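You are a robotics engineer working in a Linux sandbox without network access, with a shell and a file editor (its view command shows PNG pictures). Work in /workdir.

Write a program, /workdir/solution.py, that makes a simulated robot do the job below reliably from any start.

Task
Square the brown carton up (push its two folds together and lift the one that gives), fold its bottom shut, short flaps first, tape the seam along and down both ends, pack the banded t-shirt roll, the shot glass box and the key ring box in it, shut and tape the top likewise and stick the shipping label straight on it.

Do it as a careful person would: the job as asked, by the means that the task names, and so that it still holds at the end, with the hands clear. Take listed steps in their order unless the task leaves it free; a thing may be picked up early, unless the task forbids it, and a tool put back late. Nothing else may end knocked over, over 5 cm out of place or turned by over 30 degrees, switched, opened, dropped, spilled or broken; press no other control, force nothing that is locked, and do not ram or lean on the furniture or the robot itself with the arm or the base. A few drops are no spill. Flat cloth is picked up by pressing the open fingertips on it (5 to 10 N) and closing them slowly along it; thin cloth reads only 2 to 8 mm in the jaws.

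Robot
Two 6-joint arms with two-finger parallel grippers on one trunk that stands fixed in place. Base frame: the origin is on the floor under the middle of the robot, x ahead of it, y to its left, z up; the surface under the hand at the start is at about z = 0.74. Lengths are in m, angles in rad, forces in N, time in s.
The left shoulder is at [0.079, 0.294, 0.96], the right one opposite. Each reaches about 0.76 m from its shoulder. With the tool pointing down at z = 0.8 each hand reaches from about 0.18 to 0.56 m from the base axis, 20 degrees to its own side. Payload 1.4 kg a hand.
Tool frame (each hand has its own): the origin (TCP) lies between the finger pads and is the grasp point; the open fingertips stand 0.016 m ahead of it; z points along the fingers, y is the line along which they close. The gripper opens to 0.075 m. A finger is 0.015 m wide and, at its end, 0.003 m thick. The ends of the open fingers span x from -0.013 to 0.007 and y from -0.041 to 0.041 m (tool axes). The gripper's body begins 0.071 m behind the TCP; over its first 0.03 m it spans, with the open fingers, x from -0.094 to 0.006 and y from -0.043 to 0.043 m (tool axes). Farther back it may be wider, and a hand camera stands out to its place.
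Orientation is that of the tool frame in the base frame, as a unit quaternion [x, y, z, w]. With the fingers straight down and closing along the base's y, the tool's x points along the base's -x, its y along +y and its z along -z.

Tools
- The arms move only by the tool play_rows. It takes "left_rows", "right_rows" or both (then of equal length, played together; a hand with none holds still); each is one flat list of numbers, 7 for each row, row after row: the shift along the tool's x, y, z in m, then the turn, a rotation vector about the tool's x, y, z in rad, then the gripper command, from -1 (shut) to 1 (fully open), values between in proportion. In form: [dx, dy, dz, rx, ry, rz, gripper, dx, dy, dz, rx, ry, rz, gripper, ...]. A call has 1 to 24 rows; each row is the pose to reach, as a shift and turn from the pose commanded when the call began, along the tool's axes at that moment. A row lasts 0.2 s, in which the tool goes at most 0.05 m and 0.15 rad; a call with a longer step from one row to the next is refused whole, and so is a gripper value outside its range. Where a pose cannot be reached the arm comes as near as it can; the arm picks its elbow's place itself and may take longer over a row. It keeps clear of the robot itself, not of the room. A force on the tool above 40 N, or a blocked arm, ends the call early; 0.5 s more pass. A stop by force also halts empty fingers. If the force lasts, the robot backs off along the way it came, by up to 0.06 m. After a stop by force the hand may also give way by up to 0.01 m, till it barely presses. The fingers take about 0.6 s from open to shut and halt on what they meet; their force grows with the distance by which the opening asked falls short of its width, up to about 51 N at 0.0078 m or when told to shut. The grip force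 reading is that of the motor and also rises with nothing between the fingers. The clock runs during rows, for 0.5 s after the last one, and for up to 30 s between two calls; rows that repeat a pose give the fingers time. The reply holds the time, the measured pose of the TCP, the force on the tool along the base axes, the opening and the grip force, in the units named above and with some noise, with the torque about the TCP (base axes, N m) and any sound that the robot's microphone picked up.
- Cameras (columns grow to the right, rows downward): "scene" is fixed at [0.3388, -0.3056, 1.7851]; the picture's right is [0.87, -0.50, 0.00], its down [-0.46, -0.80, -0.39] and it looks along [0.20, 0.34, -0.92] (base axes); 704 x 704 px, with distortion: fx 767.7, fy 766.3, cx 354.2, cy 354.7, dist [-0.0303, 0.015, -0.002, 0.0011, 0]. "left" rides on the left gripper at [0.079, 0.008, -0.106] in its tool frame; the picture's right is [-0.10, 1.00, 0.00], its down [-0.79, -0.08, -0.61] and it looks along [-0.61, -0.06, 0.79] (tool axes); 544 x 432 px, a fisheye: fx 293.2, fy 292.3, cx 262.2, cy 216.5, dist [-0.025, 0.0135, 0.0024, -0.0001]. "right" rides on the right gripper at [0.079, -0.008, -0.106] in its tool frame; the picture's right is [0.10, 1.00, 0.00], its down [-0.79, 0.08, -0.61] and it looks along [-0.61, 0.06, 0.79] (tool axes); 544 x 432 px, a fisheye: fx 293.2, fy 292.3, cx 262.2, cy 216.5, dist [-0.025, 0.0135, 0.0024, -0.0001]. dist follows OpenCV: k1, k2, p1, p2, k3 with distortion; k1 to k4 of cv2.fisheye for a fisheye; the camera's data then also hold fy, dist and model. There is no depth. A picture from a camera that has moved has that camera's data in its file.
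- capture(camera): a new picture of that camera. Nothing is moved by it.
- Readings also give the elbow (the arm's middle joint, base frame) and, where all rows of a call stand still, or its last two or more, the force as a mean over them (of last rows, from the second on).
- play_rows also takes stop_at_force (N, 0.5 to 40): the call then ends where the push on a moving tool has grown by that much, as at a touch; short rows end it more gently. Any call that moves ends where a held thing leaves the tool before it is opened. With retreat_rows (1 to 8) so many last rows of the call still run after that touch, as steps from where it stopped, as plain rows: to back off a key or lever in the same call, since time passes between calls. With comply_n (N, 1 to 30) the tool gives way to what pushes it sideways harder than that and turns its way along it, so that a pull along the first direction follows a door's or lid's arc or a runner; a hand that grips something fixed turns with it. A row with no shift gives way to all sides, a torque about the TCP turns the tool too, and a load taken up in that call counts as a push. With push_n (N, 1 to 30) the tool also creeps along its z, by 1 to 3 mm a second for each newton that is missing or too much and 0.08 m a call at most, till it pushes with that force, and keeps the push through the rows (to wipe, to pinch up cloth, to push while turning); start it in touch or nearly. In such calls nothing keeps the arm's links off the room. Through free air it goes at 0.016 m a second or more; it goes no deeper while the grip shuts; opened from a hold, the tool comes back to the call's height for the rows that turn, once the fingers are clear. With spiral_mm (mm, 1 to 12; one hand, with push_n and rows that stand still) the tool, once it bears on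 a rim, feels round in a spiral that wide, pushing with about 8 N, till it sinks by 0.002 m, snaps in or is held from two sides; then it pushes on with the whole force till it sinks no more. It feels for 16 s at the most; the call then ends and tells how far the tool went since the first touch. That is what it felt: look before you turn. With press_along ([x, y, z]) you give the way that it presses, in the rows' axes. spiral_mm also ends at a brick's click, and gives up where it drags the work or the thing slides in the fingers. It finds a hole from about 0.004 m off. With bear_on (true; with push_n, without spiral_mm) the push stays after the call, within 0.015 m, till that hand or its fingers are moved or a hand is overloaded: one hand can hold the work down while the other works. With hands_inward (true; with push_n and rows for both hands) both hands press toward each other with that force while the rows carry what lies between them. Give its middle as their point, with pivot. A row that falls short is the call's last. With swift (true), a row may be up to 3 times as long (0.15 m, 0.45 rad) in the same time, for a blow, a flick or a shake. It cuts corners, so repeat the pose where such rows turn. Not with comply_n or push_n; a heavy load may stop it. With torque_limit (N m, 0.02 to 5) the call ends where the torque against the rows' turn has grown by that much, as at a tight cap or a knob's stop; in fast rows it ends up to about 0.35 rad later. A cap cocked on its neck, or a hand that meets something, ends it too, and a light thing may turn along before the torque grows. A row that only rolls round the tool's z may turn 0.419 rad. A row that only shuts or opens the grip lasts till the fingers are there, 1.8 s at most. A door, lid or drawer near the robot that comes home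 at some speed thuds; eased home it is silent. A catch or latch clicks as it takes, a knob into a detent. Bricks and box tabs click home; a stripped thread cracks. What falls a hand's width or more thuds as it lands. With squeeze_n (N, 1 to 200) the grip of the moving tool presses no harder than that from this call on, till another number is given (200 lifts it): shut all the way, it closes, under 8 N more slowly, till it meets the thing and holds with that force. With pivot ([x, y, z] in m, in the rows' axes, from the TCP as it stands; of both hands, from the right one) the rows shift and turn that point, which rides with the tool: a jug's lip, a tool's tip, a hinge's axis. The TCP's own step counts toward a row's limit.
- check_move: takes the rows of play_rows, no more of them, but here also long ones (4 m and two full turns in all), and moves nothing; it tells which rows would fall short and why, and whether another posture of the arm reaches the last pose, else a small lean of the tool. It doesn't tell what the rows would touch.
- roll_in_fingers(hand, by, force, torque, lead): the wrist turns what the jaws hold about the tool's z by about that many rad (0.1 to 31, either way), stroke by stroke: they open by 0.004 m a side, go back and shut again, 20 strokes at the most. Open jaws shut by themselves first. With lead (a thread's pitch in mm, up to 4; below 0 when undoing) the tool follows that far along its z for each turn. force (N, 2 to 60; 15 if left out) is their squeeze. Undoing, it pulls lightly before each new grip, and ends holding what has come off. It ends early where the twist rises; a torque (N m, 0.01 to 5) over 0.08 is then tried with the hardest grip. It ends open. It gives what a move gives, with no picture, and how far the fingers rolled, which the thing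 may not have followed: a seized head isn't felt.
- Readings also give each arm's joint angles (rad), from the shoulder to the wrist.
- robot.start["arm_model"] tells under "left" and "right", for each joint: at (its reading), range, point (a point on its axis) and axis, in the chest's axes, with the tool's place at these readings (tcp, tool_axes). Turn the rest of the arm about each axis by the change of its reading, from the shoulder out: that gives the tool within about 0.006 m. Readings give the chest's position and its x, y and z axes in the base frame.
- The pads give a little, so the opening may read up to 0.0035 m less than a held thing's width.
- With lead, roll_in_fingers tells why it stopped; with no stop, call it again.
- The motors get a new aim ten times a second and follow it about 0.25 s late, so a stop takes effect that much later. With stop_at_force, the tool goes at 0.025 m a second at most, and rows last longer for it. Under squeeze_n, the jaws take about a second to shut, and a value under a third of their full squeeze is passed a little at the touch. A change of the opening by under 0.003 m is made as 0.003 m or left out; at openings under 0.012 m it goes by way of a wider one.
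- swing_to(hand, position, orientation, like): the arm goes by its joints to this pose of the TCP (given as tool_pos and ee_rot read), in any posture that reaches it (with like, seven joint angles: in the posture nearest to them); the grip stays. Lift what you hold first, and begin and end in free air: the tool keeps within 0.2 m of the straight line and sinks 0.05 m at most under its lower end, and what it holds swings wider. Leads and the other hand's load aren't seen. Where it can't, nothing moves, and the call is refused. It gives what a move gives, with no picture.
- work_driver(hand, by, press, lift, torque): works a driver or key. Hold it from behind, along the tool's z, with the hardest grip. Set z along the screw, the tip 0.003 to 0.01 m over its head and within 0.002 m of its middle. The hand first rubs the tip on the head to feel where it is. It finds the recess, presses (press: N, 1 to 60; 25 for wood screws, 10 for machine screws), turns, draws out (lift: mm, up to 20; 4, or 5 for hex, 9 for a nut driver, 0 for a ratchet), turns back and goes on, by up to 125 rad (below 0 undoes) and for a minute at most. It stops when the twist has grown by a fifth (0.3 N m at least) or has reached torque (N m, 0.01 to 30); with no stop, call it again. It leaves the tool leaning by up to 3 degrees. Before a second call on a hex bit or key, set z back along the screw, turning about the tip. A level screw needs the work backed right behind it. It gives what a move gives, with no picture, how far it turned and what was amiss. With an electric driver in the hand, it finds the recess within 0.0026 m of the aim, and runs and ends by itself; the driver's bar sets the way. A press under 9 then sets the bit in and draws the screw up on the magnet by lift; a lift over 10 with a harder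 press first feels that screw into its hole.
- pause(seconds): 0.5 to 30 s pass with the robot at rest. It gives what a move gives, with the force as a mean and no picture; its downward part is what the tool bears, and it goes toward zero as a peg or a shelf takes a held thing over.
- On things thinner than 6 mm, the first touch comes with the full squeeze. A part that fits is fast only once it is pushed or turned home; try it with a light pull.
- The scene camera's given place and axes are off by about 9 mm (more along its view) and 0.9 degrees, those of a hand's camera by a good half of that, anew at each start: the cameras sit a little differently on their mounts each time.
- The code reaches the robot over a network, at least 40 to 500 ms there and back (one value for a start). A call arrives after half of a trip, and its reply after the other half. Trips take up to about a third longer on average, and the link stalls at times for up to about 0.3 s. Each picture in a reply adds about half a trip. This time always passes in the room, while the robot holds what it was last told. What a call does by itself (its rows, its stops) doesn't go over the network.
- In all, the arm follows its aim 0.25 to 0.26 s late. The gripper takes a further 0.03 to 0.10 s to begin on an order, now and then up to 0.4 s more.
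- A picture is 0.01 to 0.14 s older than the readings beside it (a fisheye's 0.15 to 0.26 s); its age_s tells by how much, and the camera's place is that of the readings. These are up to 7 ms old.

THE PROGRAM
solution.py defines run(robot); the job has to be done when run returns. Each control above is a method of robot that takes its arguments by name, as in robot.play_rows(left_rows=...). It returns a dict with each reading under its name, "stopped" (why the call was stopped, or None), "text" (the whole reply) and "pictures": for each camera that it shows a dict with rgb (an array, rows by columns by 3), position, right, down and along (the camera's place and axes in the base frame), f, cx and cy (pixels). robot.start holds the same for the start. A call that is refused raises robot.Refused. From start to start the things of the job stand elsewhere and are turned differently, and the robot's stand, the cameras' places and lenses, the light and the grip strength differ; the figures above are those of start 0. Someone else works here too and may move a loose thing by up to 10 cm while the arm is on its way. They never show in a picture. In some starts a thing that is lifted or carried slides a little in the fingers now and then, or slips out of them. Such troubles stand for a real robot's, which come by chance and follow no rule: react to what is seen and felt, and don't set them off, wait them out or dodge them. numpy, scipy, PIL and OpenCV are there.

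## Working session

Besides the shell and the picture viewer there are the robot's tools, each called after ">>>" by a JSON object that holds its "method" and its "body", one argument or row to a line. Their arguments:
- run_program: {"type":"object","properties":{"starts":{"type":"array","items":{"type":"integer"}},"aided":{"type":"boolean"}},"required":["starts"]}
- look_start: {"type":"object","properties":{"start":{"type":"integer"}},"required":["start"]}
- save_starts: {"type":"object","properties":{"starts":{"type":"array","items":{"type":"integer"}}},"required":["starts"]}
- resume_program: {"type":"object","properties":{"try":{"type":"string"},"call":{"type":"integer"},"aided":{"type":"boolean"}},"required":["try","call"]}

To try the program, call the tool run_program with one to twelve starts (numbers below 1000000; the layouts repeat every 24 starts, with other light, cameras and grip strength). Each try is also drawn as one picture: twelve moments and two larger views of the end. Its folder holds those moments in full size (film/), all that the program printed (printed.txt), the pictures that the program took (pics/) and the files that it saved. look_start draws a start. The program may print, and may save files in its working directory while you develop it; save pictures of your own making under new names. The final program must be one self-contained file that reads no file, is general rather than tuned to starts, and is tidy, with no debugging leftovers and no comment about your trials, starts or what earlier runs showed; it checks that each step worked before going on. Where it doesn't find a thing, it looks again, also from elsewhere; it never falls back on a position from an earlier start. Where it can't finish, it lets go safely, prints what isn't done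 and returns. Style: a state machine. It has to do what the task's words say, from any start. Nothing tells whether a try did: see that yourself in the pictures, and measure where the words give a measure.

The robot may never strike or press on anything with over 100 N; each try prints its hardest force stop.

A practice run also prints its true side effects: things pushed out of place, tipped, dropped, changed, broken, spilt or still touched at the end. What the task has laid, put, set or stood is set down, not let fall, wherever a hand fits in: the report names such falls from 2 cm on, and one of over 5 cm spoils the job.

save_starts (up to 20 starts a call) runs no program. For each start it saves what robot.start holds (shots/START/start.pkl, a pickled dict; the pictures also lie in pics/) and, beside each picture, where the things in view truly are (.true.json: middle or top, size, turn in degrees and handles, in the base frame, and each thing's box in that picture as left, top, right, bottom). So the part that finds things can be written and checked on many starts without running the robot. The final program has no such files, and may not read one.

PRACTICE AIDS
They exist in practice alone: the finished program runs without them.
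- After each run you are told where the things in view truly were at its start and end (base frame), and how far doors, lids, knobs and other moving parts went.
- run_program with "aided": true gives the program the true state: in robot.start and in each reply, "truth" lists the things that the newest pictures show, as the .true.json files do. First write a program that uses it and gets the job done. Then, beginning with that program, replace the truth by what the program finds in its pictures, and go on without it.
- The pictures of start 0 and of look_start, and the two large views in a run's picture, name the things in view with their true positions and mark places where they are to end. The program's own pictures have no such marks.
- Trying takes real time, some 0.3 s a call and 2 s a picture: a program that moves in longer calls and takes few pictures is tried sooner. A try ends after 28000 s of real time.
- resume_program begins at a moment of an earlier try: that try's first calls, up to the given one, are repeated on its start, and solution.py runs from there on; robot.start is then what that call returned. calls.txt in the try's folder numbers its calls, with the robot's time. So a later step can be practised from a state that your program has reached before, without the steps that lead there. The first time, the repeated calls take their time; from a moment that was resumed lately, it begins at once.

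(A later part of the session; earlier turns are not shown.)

```bash
cd /workdir; cat src/5_eyes_carton.py; cat dev/harness.py dev/lib.py; cat tmp/b.py
```

```text
# ------------------------------------------------------------------------------------------------- seeing the carton

FOLDINGS = ((0, 0, 0, 0), (48, 0, 48, 0), (87, 42, 87, 0), (87, 50, 87, 50), (90, 90, 90, 90))


def boards(carton):
    """The four flaps at the worked end, the four at the other and the four walls, each as a corner and two sides."""
    ends, found = (carton, carton.reversed()), []
    for end, k in itertools.product(ends, range(4)):
        found.append((end.flap(k), 0.105 if k in LONG_FLAPS else 0.073, FLAP))
    for k in range(4):
        found.append((carton.hinge(k), *((0.105, -0.102) if k in LONG_FLAPS else (0.075, -0.094))))
    return np.array([(T[:3, 3] - half * T[:3, 0], 2 * half * T[:3, 0], height * T[:3, 2]) for T, half, height in found])


def edge_points(shapes):
    """Points along the boards' edges and the steps between them, by board, edge (crease, free edge, both sides) and point."""
    corner, u, v = np.moveaxis(shapes, 1, 0)
    starts, sides = np.stack([corner, corner + v, corner, corner + u], 1), np.stack([u, u, v, v], 1)
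    points = starts[:, :, None] + sides[:, :, None] * ((np.arange(8) + 0.5) / 8)[:, None]
    return points, np.broadcast_to(sides[:, :, None] / 8, points.shape)


def first_hit(eye, points, shapes):
    """Where the rays to the points first meet one of the boards, as a share of their length."""
    corner, u, v = np.moveaxis(shapes, 1, 0)
    local = np.linalg.inv(np.stack([u, v, np.cross(u, v)], -1))
    start, rays = np.einsum("bij,bj->bi", local, eye - corner), np.einsum("bij,nj->nbi", local, points - eye)
    share = -start[:, 2] / (rays[..., 2] + 1e-12)
    inside = (np.abs(start[:, :2] + share[..., None] * rays[..., :2] - 0.5) < 0.51).all(-1)
    return np.where(inside & (share > 0), share, np.inf).min(1)


def seam_taped(view, carton):
    """The share of the seam, as far as it is in sight, that shows amber between the two long flaps."""
    points = apply(carton.frame, grid(np.linspace(-0.098, 0.098, 25), (-0.045, -0.01, 0.01, 0.045), [HALF_HIGH])).reshape(-1, 4, 3)
    brown, shown = view.sample(view.brown, points), view.shows(points).all(1)
    return float(np.mean((brown[:, 1:3].min(1) - brown[:, ::3].max(1) > 0.25)[shown])) if shown.sum() > 8 else 0.0


def card_map(view, carton):
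    """For each pixel, how much it looks like card in the open: browner than the table around and not much darker."""
    ring = apply(level(*carton.frame[:2, 3], TABLE, 0), [0.22 * heading(a) for a in range(0, 360, 10)])
    ring = ring[view.shows(ring)] if view.shows(ring).any() else ring
    light, brown = view.tones[..., 0] - np.percentile(view.sample(view.tones, ring)[:, 0], 60), view.brown - np.median(view.sample(view.brown, ring))
    return np.clip(np.minimum((light + 1.3) / 0.3, (brown - 0.1) / 0.25), 0, 1).astype(np.float32)


def misfit(view, carton, card):
    """A cost for the area where the picture has no card though a flap should show, or has it though the floor should."""
    if not carton.standing:
        return 0.0
    patches = [(carton.flap(k) @ pose([0, -0.002, FLAP / 2], rot(X, 90)), 0.065, 0.03, 1) for k in range(4)]
    patches.append((level(*carton.frame[:2, 3], TABLE + 0.012, yaw_of(carton.frame)), 0.085, 0.055, 0))
    shapes, area = boards(carton), 0.0
    for T, half_length, half_width, wanted in patches:
        points = apply(T, grid(np.linspace(-half_length, half_length, 7), np.linspace(-half_width, half_width, 5), [0]))
        shown = (first_hit(view.eye, points, shapes) > 0.998) & view.shows(points)
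        area += max(unit(view.eye - T[:3, 3]) @ T[:3, 2], 0) * 0.011 * np.mean(shown * np.abs(wanted - view.sample(card, points)))
    return 30 * area


class Sketch:
    """The edges that a carton would show in a view, and how the picture changes across each of them."""

    OFFSETS = np.linspace(-0.016, 0.016, 33)

    def __init__(self, view, carton):
        self.view, self.carton, shapes = view, carton, boards(carton)
        points, steps = edge_points(shapes)
        marked, cut, faint = np.zeros((3, *points.shape[:3]), bool)
        marked[:8, 1:], cut[:8, 1] = True, True
        faint[:8, 2:], faint[4:8], faint[:4, 1] = True, carton.standing, np.array(carton.flaps)[:, None] > 89
        normals, lengthwise = (np.repeat(unit(v), 32, 0) for v in (np.cross(shapes[:, 1], shapes[:, 2]), shapes[:, 2]))
        points, steps = points.reshape(-1, 3), steps.reshape(-1, 3)
        if carton.standing:
            shapes = np.vstack([shapes, [(shapes[6, 0] * [1, 1, 0] + TABLE * UP, shapes[6, 1], shapes[4, 0] + shapes[4, 1] - shapes[6, 0])]])
        rays = unit(points - view.eye)
        across = np.cross(steps, rays) + 1e-9
        free = [np.isinf(first_hit(view.eye, points + side * 0.004 * unit(across), shapes)) for side in (1, -1)]
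        in_front = (1 - first_hit(view.eye, points, shapes)) * np.linalg.norm(points - view.eye, axis=1) < 0.003
        self.used = used = np.flatnonzero(in_front & (marked.ravel() | free[0] | free[1]) & view.shows(points))
        self.rim, self.cut = (free[0] != free[1])[used], (cut.ravel() & ((lengthwise * rays).sum(1) < -0.5))[used]
        self.needed = self.rim | ~faint.ravel()[used]
        self.across, self.steps = unit(across[used]) * np.where(free[0][used], 1, -1)[:, None], steps[used]
        thickness = (self.rim & ~self.cut) * BOARD / 2 * np.abs((self.across * normals[used]).sum(1))
        self.points, lengths = points[used] + self.across * thickness[:, None], np.linalg.norm(across[used], axis=1)
        # Edges that fall on the same line in the picture share its worth.
        gaps = (rays[used] - rays[used, None]) * np.linalg.norm(self.points - view.eye, axis=1)[:, None, None]
        aside = (gaps * self.across[:, None]).sum(-1)
        lengthways = np.sqrt(np.maximum((gaps ** 2).sum(-1) - aside ** 2, 0))
        overlap = np.clip((lengths + lengths[:, None]) / 2 - lengthways, 0, np.minimum(lengths, lengths[:, None]))
        self.lengths = lengths ** 2 / (overlap * np.clip(2 - np.abs(aside) / 0.003, 0, 1) * (self.across @ self.across.T) ** 2).sum(1)

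    def strengths(self, offsets):
        """For each point and offset across its edge, how clear an edge shows there, from 0 to 1. The outline parts brown
        from grey, a cut edge shows its dark flutes, and any other edge is a step in brightness."""
        def tones_at(shift):
            points = self.points[:, None] + (offsets + shift)[:, None] * self.across[:, None]
            return np.moveaxis(self.view.sample(self.view.tones, points + np.linspace(-0.4, 0.4, 6)[:, None, None, None] * self.steps[:, None]).mean(0), -1, 0)

        (light_in, red_in, yellow_in), (light_out, red_out, yellow_out) = tones_at(-0.0015), tones_at(0.0015)
        fall, step = yellow_in - yellow_out + (red_in - red_out) / 2, np.abs(light_in - light_out)
        beside = np.array([tones_at(-0.0035)[0], tones_at(0.0035)[0]])
        flutes = 0.75 * beside.min(0) + 0.25 * beside.max(0) - tones_at(0)[0]
        strength = np.maximum(np.where(self.rim[:, None], fall / 0.22, step / 0.2), 0)
        strength = np.where(self.cut[:, None], np.maximum(0.4 * strength, flutes / 0.12), strength)
        return strength ** 2 / (1 + strength ** 2)

    def support(self):
        """The length of the edges that the picture bears out, less a cost for those that should show and do not, and the
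        share of these that do."""
        needed = self.lengths * self.needed
        if needed.sum() < 0.3:
            return -1.0, 0.0
        clear = self.strengths(np.array([-0.0015, 0, 0.0015])).max(1)
        return np.where(self.needed, clear - 0.4, np.maximum(clear - 0.4, 0)) @ self.lengths, clear @ needed / needed.sum()

    def placed_best(self, reach, turn):
        """The carton shifted and turned, within the limits, to where its outline best parts brown from grey."""
        F, rim = self.carton.frame, np.flatnonzero(self.rim)[::2]
        shifts = np.arange(-reach, reach + 0.001, 0.01)
        spots, brown = grid(F[0, 3] + shifts, F[1, 3] + shifts, np.arange(-turn, turn + 1, 6)), self.view.brown
        inner, outer = (self.view.sample(brown, placed(self.points[rim] + side * self.across[rim] - F[:3, 3] * [1, 1, 0], spots)) for side in (-0.008, 0.008))
        x, y, yaw = spots[np.argmax(np.clip(inner - outer, -0.2, 0.6) @ self.lengths[rim] - 0.1 * np.linalg.norm(spots[:, :2] - F[:2, 3], axis=1))]
        return self.carton.at(pose([x, y, F[2, 3]], rot(UP, yaw) @ F[:3, :3]))

    def fitted(self, blur):
        """The carton changed a little, so that its edges fall on those in the picture that are within about `blur`."""
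        carton, F = self.carton, self.carton.frame
        spread = np.array([0.02, 0.02, 10, 0.5 if carton.shear > 85 else 10, *[5 if carton.standing and min(carton.flaps) < 90 else 0.3] * 4])

        def changed(dx, dy, turn, shear, *flaps):
            spot = F[0, 3] + dx, F[1, 3] + dy, yaw_of(F) + turn
            frame = level(*spot[:2], F[2, 3], spot[2]) if carton.standing else lying(*spot, carton.shear + shear).frame
            return Carton(frame, min(carton.shear + shear, FLAT_SHEAR + 1), tuple(np.clip(np.add(carton.flaps, flaps), -30, 91).tolist()), carton.under)

        shapes = [edge_points(boards(changed(*change)))[0].reshape(-1, 3)[self.used] for change in np.vstack([np.zeros(8), -0.02 * np.diag(spread)])]
        slopes = np.column_stack([((shapes[0] - shape) * self.across).sum(1) / 0.02 for shape in shapes[1:]])
        strengths, change = self.strengths(self.OFFSETS) ** 2, np.zeros(8)
        for width in np.geomspace(blur, 0.0012, 12):
            pull = strengths * np.exp(-0.5 * ((self.OFFSETS - (slopes @ change)[:, None]) / width) ** 2)
            weights = self.lengths * pull.sum(1) / (pull.sum(1) + 0.4) / 0.02 / width ** 2
            targets = pull @ self.OFFSETS / (pull.sum(1) + 1e-9)
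            change = np.linalg.solve(slopes.T * weights @ slopes + 3 * np.eye(8), slopes.T @ (weights * targets))
        return changed(*change * spread)


def match_carton(view, guess, reach, turn):
    """Fits a carton to a view. Returns how well it matches, the share of its edges that show, and the carton."""
    sketch = Sketch(view, guess)
    if sketch.lengths[sketch.rim].sum() < 0.25:
        return -1.0, 0.0, guess
    carton = Sketch(view, sketch.placed_best(reach, turn)).fitted(0.007)
    card = card_map(view, carton)

    def worth(k, angle):
        folded = carton.folded(k, angle)
        return Sketch(view, folded).support()[0] - misfit(view, folded, card) + 0.03 * np.exp(-((angle - guess.flaps[k]) / 20) ** 2)

    for blur in (0.004, 0.002):
        if min(guess.flaps) > 75 and seam_taped(view, carton) > 0.5:
            carton = replace(carton, flaps=(90.0,) * 4)
        elif carton.standing:
            for k in LONG_FLAPS + SHORT_FLAPS:
                over = max(carton.flaps[i] for i in LONG_FLAPS) * (k in SHORT_FLAPS)
                angles = [84 + over / 15] if over > 20 else [carton.flaps[k], *range(-9, 91, 3)]
                carton = carton.folded(k, max(angles, key=lambda angle: worth(k, angle)))
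        carton = Sketch(view, carton).fitted(blur)
    score, share = Sketch(view, carton).support()
    return score - misfit(view, carton, card), share, carton


def find_carton(view, guess):
    """The carton: about as it is guessed to be, else farther off, else in any other way that it may have come to rest."""
    x, y, yaw = *guess.frame[:2, 3], yaw_of(guess.frame)
    ends = [c.at(level(x, y, TABLE + (HALF_HIGH if min(c.under) > 75 else 0.125), yaw)) for c in (guess, guess.reversed())
            if min(c.under) > 75 or max(c.under) < 20]
    on_side = [lying(x, y, yaw, shear) for shear in (FLAT_SHEAR, 73, 60, 46, 32, 17, 2, -13) if max(guess.flaps + guess.under) < 20]
    likely, matches = [guess] if guess.standing else on_side, []
    refolded = [replace(guess, flaps=flaps) for flaps in FOLDINGS if guess.standing]
    for shapes, reach, turn, enough in ((likely, 0.04, 18, 0.7), (likely, 0.15, 42, 0.68), (refolded, 0.15, 42, 0.58), (ends + on_side, 0.15, 90, 0.58)):
        matches += [match_carton(view, shape, reach, turn) for shape in shapes]
        _, share, carton = max(matches, key=lambda match: match[0])
        if share > enough:
            return carton
    return None




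# =============================== DEV HARNESS ===============================
import json, time, pickle, base64, os, sys, traceback
np.set_printoptions(precision=3, suppress=True, linewidth=220)
RESUME, DRY, STOP_AT, USE_TRUTH, CHECKS = None, False, None, set(), True
_log = None
def note(*a):
    global _log
    if DRY: return print("   ", *a)
    _log = _log or open("log.txt", "a")
    print(*[round(x, 4) if isinstance(x, float) else x for x in a], file=_log, flush=True)
class Counted:
    def __init__(self, robot, n=0):
        self._r = robot; self.n = n; self.start = robot.start; self.Refused = robot.Refused; self.truth = {}; self.truth_list = []
    def __getattr__(self, k):
        f = getattr(self._r, k)
        def call(**kw):
            self.n += 1
            out = f(**kw)
            if k == "capture":
                self.truth_list = out.get("truth") or []
                self.truth = {t["name"].replace("brown carton ", ""): t for t in self.truth_list}
            elif not DRY:
                for l in out["text"].split("\n"):
                    if l and not l.startswith(("time", "left_", "right_", "chest", "left joints", "right joints", "stops so far")): note("   >> #%d" % self.n, l[:130])
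                with open("moves.txt", "a") as m:
                    for h in ("left", "right"):
                        if h + "_rows" in kw:
                            A = getattr(JOB, h); T = A.true_pose(pose(out[h + "_tool_pos"], Rotation.from_quat(out[h + "_ee_rot"]).as_matrix()))
                            print("#%d" % self.n, JOB.state, where().split(":")[0], h[0], len(kw[h + "_rows"]) // 7, "at", (1000 * T[:3, 3]).round().astype(int), "F", np.round(out[h + "_force"]).astype(int), "q", np.round(out[h + "_joint angles"], 2), "gap", out[h + "_finger_gap"], file=m)
            return out
        return call
TRUE_NAME = {"t-shirt roll": "banded t-shirt roll", "shot glass box": "shot glass box", "key ring box": "key ring box", GUN: "red tape gun", LABEL: "shipping label"}
WALLS = ("left", "back", "right", "front")
def true_carton(T, guess=None):
    w = [T[n]["now"] for n in ("left wall", "right wall") if n in T] + [180 - T[n]["now"] for n in ("back wall",) if n in T]
    if not w and guess is None: return None
    def fit(shear):
        c = Carton(np.eye(4), shear); a, b = [], []
        for k, n in enumerate(WALLS):
            p = c.hinge(k)[:3, 3]
            for name, q, key in ((n + " top flap", p, "pivot"), (n + " bottom flap", p * [1, 1, -1], "pivot"), ("brown carton" if k == 3 else n + " wall", p * [1, 1, 0], "centre")):
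                if name in T: a.append(q); b.append(T[name][key])
        a, b = np.array(a), np.array(b)
        if len(a) < 3 or np.linalg.svd(a - a.mean(0))[1][1] < 0.02: return None
        R = Rotation.align_vectors(b - b.mean(0), a - a.mean(0))[0].as_matrix()
        return pose(b.mean(0) - R @ a.mean(0), R)
    if not w and not guess.standing: return None
    shear = w[0] - 90 if w else 0.0
    K = fit(shear)
    if K is None: return None
    c = Carton(K, shear, *[tuple(T.get("%s %s flap" % (n, e), {}).get("now", np.nan) for n in WALLS) for e in ("top", "bottom")])
    if guess is None: return c.reversed()
    half = lambda c: Carton(c.frame @ pose(axes=rot(UP, 180)), c.shear, c.flaps[2:] + c.flaps[:2], c.under[2:] + c.under[:2])
    c = min((c, half(c), c.reversed(), half(c.reversed())), key=lambda c: apart(c.frame, guess.frame)[1])
    fill = lambda a, b: tuple(float(y if np.isnan(x) else x) for x, y in zip(a, b))
    return replace(c, flaps=fill(c.flaps, guess.flaps), under=fill(c.under, guess.under))
def tidy_carton(c):
    if c is None: return None
    F = c.frame
    if c.standing: return c.at(level(*F[:3, 3], yaw_of(F)))
    return lying(*F[:2, 3], yaw_of(F), c.shear)
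def true_thing(T, name, was=None):
    t = T.get(TRUE_NAME[name])
    if t is None: return None
    if name == GUN: return level(*t["handles"][0][:2], GUN_HEIGHT, t["yaw"])
    if name == LABEL: return level(*t["centre"][:2], LABEL_HEIGHT, t["yaw"] + 90)
    yaw = t["yaw"] if was is None else yaw_of(was) + wrapped(t["yaw"] - yaw_of(was), 180)
    return level(*t["centre"][:2], TABLE, yaw)
def true_gun(T, nominal):
    t = T.get("red tape gun")
    if not t: return None
    h, c = np.array(t["handles"][0]), np.array(t["centre"])
    R = Rotation.align_vectors([unit(c - h)], [unit(nominal[:3, :3] @ [0.0935, 0.0175, 0])])[0].as_matrix()
    return pose(h, R @ nominal[:3, :3])
def show_carton(c):
    return "None" if c is None else "c %s yaw %.1f up %.2f shear %.0f flaps %s" % (c.frame[:3, 3], yaw_of(c.frame), c.frame[2, 2], c.shear, np.round(c.flaps))
def show_pose(T): return "None" if T is None else "%s yaw %.1f" % (T[:3, 3], yaw_of(T))
def versus(a, b):
    if isinstance(a, Carton): return "%s shear %.0f flaps %s" % (versus(a.frame, b.frame), a.shear - b.shear, np.round(np.subtract(a.flaps, b.flaps)))
    return "%s %.1f" % ((1000 * (a - b)[:3, 3]).round(1), wrapped(yaw_of(a) - yaw_of(b), 180))
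def plain(x): return ("carton", x.frame, x.shear, x.flaps, x.under) if isinstance(x, Carton) else x
def record(kind, view, *args):
    if DRY: return
    with open("views.pkl", "ab") as f:
        pickle.dump(dict(kind=kind, n=view.n, camera=view.name, state=JOB.state, done=JOB.steps_done, truth=view.truth_list, blockers=view.blockers,
                         correction=inv(view.given) @ view.pose, args=[plain(a) for a in args], at={a.name: a.at for a in JOB.arms}, read={a.name: a.read for a in JOB.arms},
                         opening={a.name: a.opening for a in JOB.arms}, held={a.name: a.held and tuple(a.held) for a in JOB.arms}, places=JOB.places, carton=plain(JOB.carton)), f)
def _tag(view, name):
    r = JOB.rig.robot; view.truth, view.truth_list, view.n, view.name = r.truth, r.truth_list, r.n, name
    record("view", view); return view
_scene, _wrist = Eyes.scene, Eyes.hand
Eyes.scene = lambda self: _tag(_scene(self), "scene")
Eyes.hand = lambda self, arm: _tag(_wrist(self, arm), arm.name)
_still = still_there
def still_there(view, name, place):
    record("still_there", view, name, place)
    spot, likeness = LOOKS[name].fit(view, (*place[:2, 3], yaw_of(place)), 0.4)
    note("  #%d %s still_there" % (view.n, view.name), name, round(likeness, 2), None if spot is None else ((spot - [*place[:2, 3], yaw_of(place)]) * [1000, 1000, 1]).round(1))
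    return DRY or _still(view, name, place)
_real = {n: globals().get(n) for n in ("find_flat", "find_carton", "find_thing", "gun_grip", "label_error")}
def _both(key, name, view, args, true, show):
    record(name, view, *args)
    found, t0 = None, time.process_time()
    if _real[name] and key not in USE_TRUTH: found = _real[name](view, *args)
    head = ["  #%d %s %s" % (view.n, view.name, name), *[a for a in args if isinstance(a, str)]]
    if key in USE_TRUTH:
        if not DRY: note(*head, "true:", show(true))
        return true
    note(*head, show(found), *(["| off", versus(found, true)] if true is not None and found is not None and not DRY else []), "(%.1fs)" % (time.process_time() - t0))
    return found
def find_flat(view, *a): return _both("flat", "find_flat", view, a, tidy_carton(true_carton(view.truth)), show_carton)
def find_carton(view, guess, *a): return _both("carton", "find_carton", view, (guess, *a), tidy_carton(true_carton(view.truth, guess)), show_carton)
def find_thing(view, name, was=None, *a): return _both("thing", "find_thing", view, (name, was, *a), true_thing(view.truth, name, was), show_pose)
def gun_grip(view, tool):
    record("gun_grip", view, tool)
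    g = TAPE_GRIP if DRY else _real["gun_grip"](view, tool)
    note("  #%d gun_grip: roller off" % view.n, (1000 * (apply(TAPE_GRIP @ inv(g), ROLLER) - ROLLER)).round(1))
    return g
def label_error(view, frame):
    record("label_error", view, frame)
    return (None if JOB.state == "label" else np.eye(4)) if DRY else _real["label_error"](view, frame)
_seam = seam_taped
def seam_taped(view, carton): return 1.0 if DRY else _seam(view, carton)
def check(tag, S=None):
    if DRY or not CHECKS: return
    view = JOB.eyes.scene(); record("check", view, tag, JOB.carton)
    T = view.truth
    if not T: return note("  check", tag, "#%d" % view.n)
    c = true_carton(T, JOB.carton); extra = ""
    if S is not None and c is not None and JOB.left.held:
        G = true_gun(T, JOB.left.at @ inv(JOB.left.held.grip))
        if G is not None: extra = "true roller %s" % np.round(1000 * apply(inv(raised(c.frame, HALF_HIGH)) @ G, ROLLER))
    note("  check", tag, "#%d" % view.n, show_carton(c), extra)
def where():
    f, out = sys._getframe(), []
    while f and f.f_code.co_name != JOB.state: out.append(f.f_code.co_name); f = f.f_back
    return "%s:%s" % (f and f.f_lineno, "<".join(n for n in out[2:] if n not in ("go", "move", "play", "_play_dbg", "_ideal", "dry_check"))[-40:])
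_play = Rig.play
def _play_dbg(self, paths, pushes=None, **o):
    for h, p in paths.items():
        r = h.reach(np.array(p))
        if r.min() < 0.02: note("!!REACH", JOB.state, where(), h.name, round(r.min(), 2), h.solve(p[int(np.argmin(r))])[0], p[int(np.argmin(r))][:3, 3])
    if DRY: dry_check(self, paths)
    return _play(self, paths, pushes, **o)
Rig.play = _play_dbg
class Stop(Exception): pass
def snapshot(job):
    d = {k: plain(v) for k, v in vars(job).items() if k not in ("rig", "eyes", "view", "setbacks", "arms", "left", "right")}
    d["clutter"] = job.clutter.astype(np.float16)
    arms = [dict({k: v for k, v in vars(a).items() if k not in ("rig", "other")}, load=tuple(a.load), held=a.held and tuple(a.held)) for a in job.arms]
    v = job.eyes.last
    cam = v and dict(position=v.given[:3, 3], right=v.given[:3, 0], down=v.given[:3, 1], along=v.given[:3, 2], f=v.focal[0], fy=v.focal[1], cx=v.centre[0], cy=v.centre[1], dist=list(v.lens), shape=v.rgb.shape)
    return dict(n=job.rig.robot.n, job=d, arms=arms, last={k: v for k, v in job.rig.last.items() if k not in ("pictures", "truth", "arm_model")}, cam=cam, numbers=job.eyes.calibration.numbers)
def restore(job, d):
    for k, v in d["job"].items(): setattr(job, k, Carton(*v[1:]) if isinstance(v, tuple) and v and isinstance(v[0], str) and v[0] == "carton" else v)
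    job.clutter = job.clutter.astype(float); job.rig.robot.n = d["n"]; job.eyes.calibration = Calibration(d["numbers"])
    for a, v in zip(job.arms, d["arms"]): vars(a).update(v, load=Load(*v["load"]), held=v["held"] and Held(*v["held"]))
    if d["cam"]: job.eyes.last = job.eyes.calibration.correct(View(dict(d["cam"], rgb=np.zeros(d["cam"]["shape"]))))
_step = Job.step
def _step_dbg(self):
    n = self.rig.robot.n
    if not DRY: pickle.dump(snapshot(self), open("ck_%04d_%s.pkl" % (n, self.state), "wb"))
    if STOP_AT and (self.state, self.steps_done) == STOP_AT or self.state == STOP_AT: raise Stop()
    note("== %s #%d t=%.0f" % (self.state, n, self.rig.last["time"]))
    try: _step(self)
    except Trouble as t:
        note("** TROUBLE", self.state, "#%d" % self.rig.robot.n, str(t)[:200], ["%s:%d" % (f.name, f.lineno) for f in traceback.extract_tb(sys.exc_info()[2])][2:5]); self.troubles = getattr(self, "troubles", 0) + 1
        if self.troubles > MAX_TROUBLES: check("trouble"); raise Stop()
        raise
Job.step = _step_dbg
MAX_TROUBLES = 99
def run(robot):
    global JOB
    counted = Counted(robot)
    if RESUME:
        d = pickle.loads(base64.b64decode(RESUME)); counted.start = d["last"]
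    JOB = Job(counted)
    if RESUME: restore(JOB, d)
    try: JOB.run()
    except Stop: pass
    except Exception: note(traceback.format_exc()); raise
    note("== END", JOB.state, "#%d t=%.0f" % (counted.n, JOB.rig.last["time"]))

def at_state(name):
    global restore
    r = restore
    def restore(job, d): r(job, d); job.state = name
import glob,json,pickle,os,sys,time
exec(compile("".join(open(f).read() for f in sorted(glob.glob('/workdir/src/*.py'))),'src','exec'))
np.set_printoptions(precision=3, suppress=True, linewidth=220)
def picture(p):
    p=p.replace('.png',''); d=json.load(open(p+'.json')); d['rgb']=cv2.imread(p+'.png')[...,::-1]; return d
def save(n,im,g=1): cv2.imwrite(f'/workdir/tmp/{n}.png',(255*(np.clip(im,0,255)[...,::-1]/255.)**g).astype(np.uint8))
def sheet(n,ims,cols,g=1):
    H=max(i.shape[0] for i in ims);W=max(i.shape[1] for i in ims)
    ims=[cv2.copyMakeBorder(np.ascontiguousarray(i).astype(np.uint8),0,H-i.shape[0]+2,0,W-i.shape[1]+2,0) for i in ims]
    while len(ims)%cols: ims.append(np.zeros_like(ims[0]))
    save(n,np.vstack([np.hstack(ims[k:k+cols]) for k in range(0,len(ims),cols)]),g)
def label_im(im,t): im=np.ascontiguousarray(im); cv2.putText(im,str(t),(3,12),0,0.42,(0,255,0),1); return im
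def records(d):
    out=[]
    with open(d+'/views.pkl','rb') as f:
        while True:
            try: out.append(pickle.load(f))
            except EOFError: break
    files=sorted([f for f in glob.glob(d+'/pics/*.png') if not os.path.basename(f).startswith('000')],key=lambda f:int(os.path.basename(f).split('_')[0]))
    ns=[r['n'] for r in out if r['kind']=='view']; file=dict(zip(ns[::-1],files[::-1]))
    for r in out:
        r['file']=file.get(r['n']); r['dir']=d; r['args']=[Carton(*a[1:]) if isinstance(a,tuple) and a and isinstance(a[0],str) and a[0]=='carton' else a for a in r['args']]
        r['T']={t['name'].replace('brown carton ',''):t for t in r['truth']}
    return out
def view_of(r,correction=None):
    v=View(picture(r['file']),r['blockers']); v.pose=v.given@(r['correction'] if correction is None else correction); return v
def rundirs(*ns): return [d for n in ns for d in sorted(glob.glob('/workdir/runs/%03d_*'%n),key=lambda d:int(d.split('start')[-1].split('_')[0]))]
_h=open('/workdir/dev/harness.py').read(); exec(_h[_h.index('TRUE_NAME ='):_h.index('def plain')])
def true_camera(v,T,report=False):
    """correction of the scene camera from things with truth"""
    P,U=[],[]
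    for n in (*GOODS,LABEL):
        t=true_thing(T,n)
        if t is None: continue
        sp,l=LOOKS[n].find(v,t[:2,3]-0.04,t[:2,3]+0.04)
        if l>0.75:
            z=np.median(LOOKS[n].points[:,2]); P.append([*t[:2,3],z]); U.append(v.project([sp[0],sp[1],z]))
    P,U=np.array(P),np.array(U); keep=v.pose
    def res(c):
        v.pose=v.given@pose(c[:3]*[0.006,0.006,0.012],Rotation.from_rotvec(0.009*c[3:]).as_matrix())
        return np.concatenate([((v.project(P)-U)/0.6).ravel(),c])
    r=res(least_squares(res,np.zeros(6)).x); C=inv(v.given)@v.pose; v.pose=keep
    if report: print('   true cam',len(P),'px rms %.2f'%(0.6*np.sqrt((r[:-6]**2).mean())),r[-6:])
    return C
def on_level(v,px,z):
    p=np.array([0.4,0,z])
    for _ in range(8):
        J=np.column_stack([(v.project(p+1e-4*e)-v.project(p))/1e-4 for e in (X,Y)]); p[:2]+=np.linalg.solve(J,px-v.project(p))
    return p

HANDS=("left","right"); SIDE={"left":1.0,"right":-1.0}
def load_ck(run,start,n):
    f=glob.glob('/workdir/runs/%03d_start%d/ck_%04d_*.pkl'%(run,start,n))[0]; d=pickle.load(open(f,'rb')); j=d['job']
    for k,v in j.items():
        if isinstance(v,tuple) and v and isinstance(v[0],str) and v[0]=='carton': j[k]=Carton(*v[1:])
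    j['clutter']=j['clutter'].astype(float)
    j['arms']=[Links(a['side'],a['offsets'],a['base']-np.array([0.06,0.3*a['side'],0.96])) for a in d['arms']]
    return j
exec(open('/workdir/dev/lib.py').read())
for run,st in [(87,s) for s in (1,2,17,24,27,4,6,10,11,12,13,22)]+[(86,s) for s in (7,0,3,5,8,9)]:
    n=min(int(f.split('ck_')[1][:4]) for f in glob.glob(f'runs/0{run}_start{st}/ck_*_tape.pkl'))
    j=load_ck(run,st,n); arm=j['arms'][0]; arm.load=carried(GUN,TAPE_GRIP); S=raised(j['carton'].frame,HALF_HIGH); grip=raised(TAPE_GRIP,0.004)
    out=[]
    for place,lean,push in (((-0.075,0.035,94,0.052),0,0),((-0.141,0,94,0.012),5,0),((-0.141,-0.04,94,0),5,0),((-0.115,-0.04,94,0),5,4),((-0.115,0.0,94,0),5,2.5),((-0.06,0.0125,98,0),0,-5.5j)):
        T=gun_pose(S,*place,lean=lean)@grip
        p=S[:3,0]*np.real(push)+UP*np.imag(push)
        A=Arm.aim(arm,T,p)
        d,a=apart(A,T); out.append('%4.1f %4.1f'%(1000*d,a))
    print('%2d'%st,'%5.1f'%np.degrees(arm.offsets[3]),' | '.join(out))
```

```bash
cd /workdir; python3 tmp/b.py; for s in 1 2 17; do echo "--- $s"; grep -n -B8 -A6 "blocked" runs/087_start$s/log.txt | head -60; done
```

```text
 1   3.8 56.8 10.7 | 61.9 11.7 | 61.4 11.7 | 66.1 14.8 | 63.9 13.2 | 15.6  3.3
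 2   4.3 59.4 11.7 | 63.7 12.4 | 63.1 12.4 | 66.4 15.5 | 65.0 14.0 | 15.9  2.8
17   4.0 58.9 12.6 | 63.9 12.5 | 63.3 12.5 | 67.9 16.8 | 65.9 15.0 | 16.5  0.7
24   0.0 34.3  7.9 | 39.0  8.0 | 38.7  8.0 | 52.0 13.3 | 46.1 11.0 | 22.1  4.1
27  -0.2 36.9  7.4 | 39.9  7.8 | 39.6  7.8 | 49.5 11.6 | 45.1  9.7 | 21.7  4.7
 4  -0.7 30.5  6.0 | 35.6  7.4 | 35.3  7.4 | 49.3 11.0 | 43.2  9.0 | 25.2  7.1
 6  -0.9 30.2  6.5 | 34.8  7.3 | 34.5  7.3 | 49.2 12.0 | 42.9  9.8 | 26.1  5.9
10   0.1 34.4  6.7 | 40.3  8.2 | 39.8  8.2 | 53.1 12.7 | 47.2 10.5 | 21.6  6.5
11  -2.5 25.5  5.1 | 29.7  5.8 | 29.7  5.8 | 47.2 11.0 | 39.8  8.6 | 32.3  7.0
12  -1.5 30.8  7.7 | 35.3  7.7 | 35.1  7.6 | 49.5 13.3 | 43.3 11.0 | 25.6  4.5
13  -1.1 32.6  6.8 | 36.9  7.1 | 36.6  7.1 | 50.9 12.3 | 44.7 10.1 | 24.6  5.1
22  -3.9 19.0  3.2 | 23.4  3.9 | 23.9  3.9 | 48.2 10.5 | 38.2  7.7 | 41.3  8.9
 7   3.6 57.1 12.8 | 62.1 12.5 | 61.5 12.4 | 66.0 16.9 | 64.1 15.1 | 16.6  1.5
 0   0.0 34.8  7.6 | 39.4  8.0 | 39.1  7.9 | 52.6 13.1 | 46.7 10.9 | 22.0  4.4
 3  -0.5 34.8  7.1 | 39.1  7.7 | 38.6  7.7 | 50.3 12.1 | 45.2 10.1 | 22.2  5.0
 5   2.4 49.2  9.6 | 54.4 10.3 | 53.9 10.3 | 61.0 14.2 | 57.8 12.3 | 14.3  3.0
 8  -3.0 23.4  5.7 | 27.9  5.9 | 28.0  5.8 | 48.1 11.3 | 39.7  8.9 | 34.7  7.0
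 9   0.1 36.8  7.1 | 41.7  8.2 | 41.1  8.2 | 52.8 11.7 | 47.7  9.8 | 21.1  5.8
--- 1
82-  #239 scene find_carton c [0.425 0.015 0.865] yaw 23.5 up 1.00 shear 0 flaps [87. 38. 85. 35.] | off [-1.6 -0.1 -1.3] -0.0 shear 0 flaps [ 2.  2. -0. -0.] (1.3s)
83-  check shut #246 c [0.428 0.014 0.866] yaw 24.4 up 1.00 shear 0 flaps [90. 90. 90. 88.] 
84-  #250 scene find_carton c [0.426 0.013 0.865] yaw 24.4 up 1.00 shear -0 flaps [90. 81. 90. 90.] | off [-1.3 -0.9 -1.3] -0.0 shear -1 flaps [  0. -10.   0.   1.] (8.8s)
85-  #251 scene find_carton c [0.426 0.013 0.865] yaw 24.3 up 1.00 shear -0 flaps [90. 78. 90. 90.] | off [-1.4 -0.9 -1.3] -0.1 shear -1 flaps [  0. -13.   0.   1.] (8.7s)
86-== tape #251 t=532
87-  #253 left still_there tape gun 0.86 [ 3.  -1.1 -0.5]
88-  #258 gun_grip: roller off [-0.2 -0.8 -1.3]
89-top -0.0037
90:   >> #261 stopped in row 10 (left hand): the arm was blocked; the commanded pose is now the measured one
91:** TROUBLE tape #263 stopped in row 10 (left hand): the arm was blocked; the commanded pose is now the measured one ['tape:1907', 'move:403', 'go:493']
92-== close #274 t=596
93-  #275 scene find_carton c [0.427 0.009 0.865] yaw 25.9 up 1.00 shear 1 flaps [87. 55. 87. 50.] | off [-1.8 -0.4 -1.2] -0.0 shear 0 flaps [ -0. -23.  -0. -40.] (1.2s)
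94-  #276 scene find_carton c [0.427 0.009 0.865] yaw 25.9 up 1.00 shear 1 flaps [87. 55. 87. 50.] | off [-2.  -0.4 -1.2] -0.0 shear 0 flaps [-0. -0. -0. -0.] (1.2s)
95-== shut_long #276 t=596
96-  #278 scene find_thing tape gun [0.482 0.291 0.769] yaw 69.0 | off [-1.1  3.8  0. ] 0.0 (0.4s)
97-  #279 scene find_carton c [0.427 0.009 0.865] yaw 26.0 up 1.00 shear 1 flaps [87. 55. 87. 50.] | off [-2.3 -0.6 -1. ] -0.1 shear 0 flaps [-0.  3.  0. -1.] (1.2s)
--- 2
86-  #258 scene find_carton c [0.424 0.015 0.865] yaw 23.9 up 1.00 shear 0 flaps [87. 42. 86. 38.] | off [-1.8 -0.3 -1.2] -0.0 shear 0 flaps [1. 1. 0. 1.] (1.4s)
87-  check shut #264 c [0.427 0.013 0.866] yaw 24.4 up 1.00 shear 0 flaps [90. 90. 90. 89.] 
88-  #268 scene find_carton c [0.423 0.012 0.865] yaw 24.5 up 1.00 shear 4 flaps [90. 90. 90. 89.] | off [-4.1 -0.7 -1.2] 0.1 shear 3 flaps [-0. -0. -0. -1.] (8.9s)
89-  #269 scene find_carton c [0.423 0.012 0.865] yaw 24.5 up 1.00 shear 4 flaps [90. 90. 90. 90.] | off [-4.6 -0.9 -1.2] -0.0 shear 3 flaps [ 0. -0.  0. -0.] (8.4s)
90-== tape #269 t=549
91-  #271 left still_there tape gun 0.86 [ 3.  -2.1 -0.5]
92-  #276 gun_grip: roller off [ 0.8 -1.4 -0.4]
93-top -0.0008
94:   >> #279 stopped in row 10 (left hand): the arm was blocked; the commanded pose is now the measured one
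95:** TROUBLE tape #281 stopped in row 10 (left hand): the arm was blocked; the commanded pose is now the measured one ['tape:1907', 'move:403', 'go:493']
96-== close #293 t=612
97-  #294 scene find_carton c [0.425 0.006 0.865] yaw 25.5 up 1.00 shear 0 flaps [87. 54. 87. 55.] | off [-2.5 -0.2 -1. ] -0.0 shear -0 flaps [  0. -36.   0. -35.] (1.1s)
98-  #295 scene find_carton c [0.425 0.006 0.865] yaw 25.5 up 1.00 shear 0 flaps [87. 54. 87. 54.] | off [-2.5 -0.2 -1. ] -0.0 shear -0 flaps [ 0. -0.  0. -0.] (1.2s)
99-== shut_long #295 t=612
100-  #297 scene find_thing tape gun [0.516 0.275 0.769] yaw 69.5 (0.4s)
101-  #298 scene find_carton c [0.425 0.006 0.865] yaw 25.5 up 1.00 shear 0 flaps [87. 54. 87. 54.] | off [-2.3 -0.7 -1. ] -0.2 shear -0 flaps [-0.  2.  0.  3.] (1.1s)
--
109-  #319 gun_grip: roller off [ -0.1  -1.2 -15.3]
110-   >> #320 heard: rip
111-  check wall #321 c [0.429 0.003 0.866] yaw 25.9 up 1.00 shear 0 flaps [90. 90. 90. 90.] true roller [-121.   10.  -48.]
112-roller [-109.009  -46.56 ] 1
113-   >> #322 heard: rip
114-  edge [  0.    -16.591]
115-  edge [ -1.189 -13.908]
116-   >> #324 heard: snap
117:   >> #324 stopped in row 1 (left hand): the arm was blocked; the commanded pose is now the measured one
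118:** TROUBLE tape #326 stopped in row 1 (left hand): the arm was blocked; the commanded pose is now the measured one ['tape:1919', 'move:403', 'go:493']
119-== close #338 t=714
120-  #339 scene find_carton c [0.428 0.003 0.865] yaw 25.9 up 1.00 shear 0 flaps [87. 54. 87. 54.] | off [-2.7 -0.6 -1. ] -0.1 shear -0 flaps [  0. -35.   0. -25.] (1.3s)
121-  #340 scene find_carton c [0.428 0.003 0.865] yaw 25.9 up 1.00 shear 0 flaps [87. 54. 87. 54.] | off [-2.7 -0.6 -1. ] -0.1 shear -0 flaps [ 0. -0.  0.  0.] (1.4s)
122-== shut_long #340 t=714
123-  #342 scene find_thing tape gun [0.519 0.276 0.769] yaw 68.5 (0.4s)
124-  #343 scene find_carton c [0.428 0.002 0.865] yaw 26.0 up 1.00 shear 0 flaps [87. 54. 87. 54.] | off [-2.4 -0.7 -1. ] -0.1 shear -0 flaps [-0.  2.  0.  3.] (1.4s)
125-  check shut #348 c [ 0.433 -0.002  0.866] yaw 26.5 up 1.00 shear 0 flaps [90. 90. 90. 90.] 
126-  #352 scene find_carton c [0.43  0.    0.865] yaw 26.6 up 1.00 shear 2 flaps [90. 88. 90. 87.] | off [-3.  -0.1 -1.2] 0.2 shear 2 flaps [-0. -2. -0. -3.] (10.9s)
127-  #353 scene find_carton c [ 0.428 -0.     0.865] yaw 26.5 up 1.00 shear 4 flaps [90. 89. 90. 79.] | off [-4.2 -0.7 -1.2] 0.1 shear 3 flaps [ -0.  -1.  -0. -11.] (2.4s)
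128-== tape #353 t=743
129-  #355 left still_there tape gun 0.85 [ 3.  -2.6 -0.5]
130-  #360 gun_grip: roller off [ 0.6 -1.5  0.1]
131-top -0.0011
132:   >> #363 stopped in row 10 (left hand): the arm was blocked; the commanded pose is now the measured one
133:** TROUBLE tape #365 stopped in row 10 (left hand): the arm was blocked; the commanded pose is now the measured one ['tape:1907', 'move:403', 'go:493']
134-== close #377 t=802
135-  #378 scene find_carton c [0.445 0.001 0.865] yaw 27.7 up 1.00 shear 1 flaps [88. 55. 87. 54.] | off [-2.2 -0.3 -1. ] 0.1 shear 0 flaps [  0. -34.  -0. -25.] (1.3s)
136-  #379 scene find_carton c [0.445 0.001 0.865] yaw 27.7 up 1.00 shear 1 flaps [87. 55. 87. 54.] | off [-2.2 -0.3 -1. ] 0.1 shear 0 flaps [ 0. -0. -0.  0.] (1.4s)
137-== shut_long #379 t=802
138-  #381 scene find_thing tape gun [0.517 0.276 0.769] yaw 68.0 (0.4s)
139-  #382 scene find_carton c [0.445 0.001 0.865] yaw 27.7 up 1.00 shear 1 flaps [87. 55. 87. 55.] | off [-2.  -0.4 -1. ] 0.1 shear 0 flaps [-0.  3. -0.  3.] (1.4s)
--
151-  #411 scene find_carton c [ 0.415 -0.017  0.865] yaw 22.7 up 1.00 shear 1 flaps [87. 51. 87. 44.] | off [-2.6 -1.  -1. ] -0.3 shear 0 flaps [-0.  2.  1.  2.] (1.2s)
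152-  check shut #416 c [ 0.419 -0.02   0.866] yaw 22.9 up 1.00 shear 1 flaps [90. 90. 90. 90.] 
153-  #420 scene find_carton c [ 0.415 -0.018  0.865] yaw 23.0 up 1.00 shear 3 flaps [90. 89. 90. 80.] | off [-3.  -0.1 -1.2] 0.0 shear 2 flaps [ -0.  -1.  -0. -10.] (9.8s)
154-  #421 scene find_carton c [ 0.415 -0.018  0.865] yaw 22.9 up 1.00 shear 3 flaps [90. 89. 90. 80.] | off [-3.1 -0.2 -1.1] -0.0 shear 2 flaps [ -0.  -1.  -0. -10.] (9.3s)
155-== tape #421 t=889
156-  #423 left still_there tape gun 0.84 [ 2.8 -2.1 -0.2]
157-  #428 gun_grip: roller off [ 1.2 -1.1 -3.9]
158-top -0.0008
159:   >> #431 stopped in row 10 (left hand): the arm was blocked; the commanded pose is now the measured one
160:** TROUBLE tape #433 stopped in row 10 (left hand): the arm was blocked; the commanded pose is now the measured one ['tape:1907', 'move:403', 'go:493']
161-== END tape #445 t=954
--- 17
75-  #215 scene find_carton c [0.427 0.017 0.865] yaw 22.7 up 1.00 shear 0 flaps [87. 32. 87. 34.] | off [-1.8  1.  -1.3] -0.3 shear 0 flaps [2. 1. 1. 1.] (1.2s)
76-  check shut #222 c [0.432 0.012 0.866] yaw 24.5 up 1.00 shear 1 flaps [90. 90. 90. 89.] 
77-  #226 scene find_carton c [0.429 0.013 0.865] yaw 24.4 up 1.00 shear 1 flaps [90. 87. 90. 83.] | off [-2.1  1.5 -1.3] -0.3 shear -0 flaps [-0. -3. -0. -8.] (0.9s)
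78-  #227 scene find_carton c [0.429 0.013 0.865] yaw 24.4 up 1.00 shear 0 flaps [90. 87. 90. 83.] | off [-2.1  1.5 -1.3] -0.3 shear -0 flaps [-0. -3. -0. -7.] (0.9s)
79-== tape #227 t=471
80-  #229 left still_there tape gun 0.88 [ 5.4 -0.4 -0.2]
81-  #234 gun_grip: roller off [ 0.3 -1.8 -7.8]
82-top -0.0013
83:   >> #237 stopped in row 10 (left hand): the arm was blocked; the commanded pose is now the measured one
84:** TROUBLE tape #239 stopped in row 10 (left hand): the arm was blocked; the commanded pose is now the measured one ['tape:1907', 'move:403', 'go:493']
85:   >> #248 stopped in row 1 (left hand): the arm was blocked; the commanded pose is now the measured one
86-== close #250 t=515
87-** TROUBLE close #250 a hand is not free []
88-== close #261 t=528
89-  #262 scene find_carton None (16.1s)
90-  #266 scene find_carton None (21.6s)
91-  #268 left find_carton None (11.4s)
```

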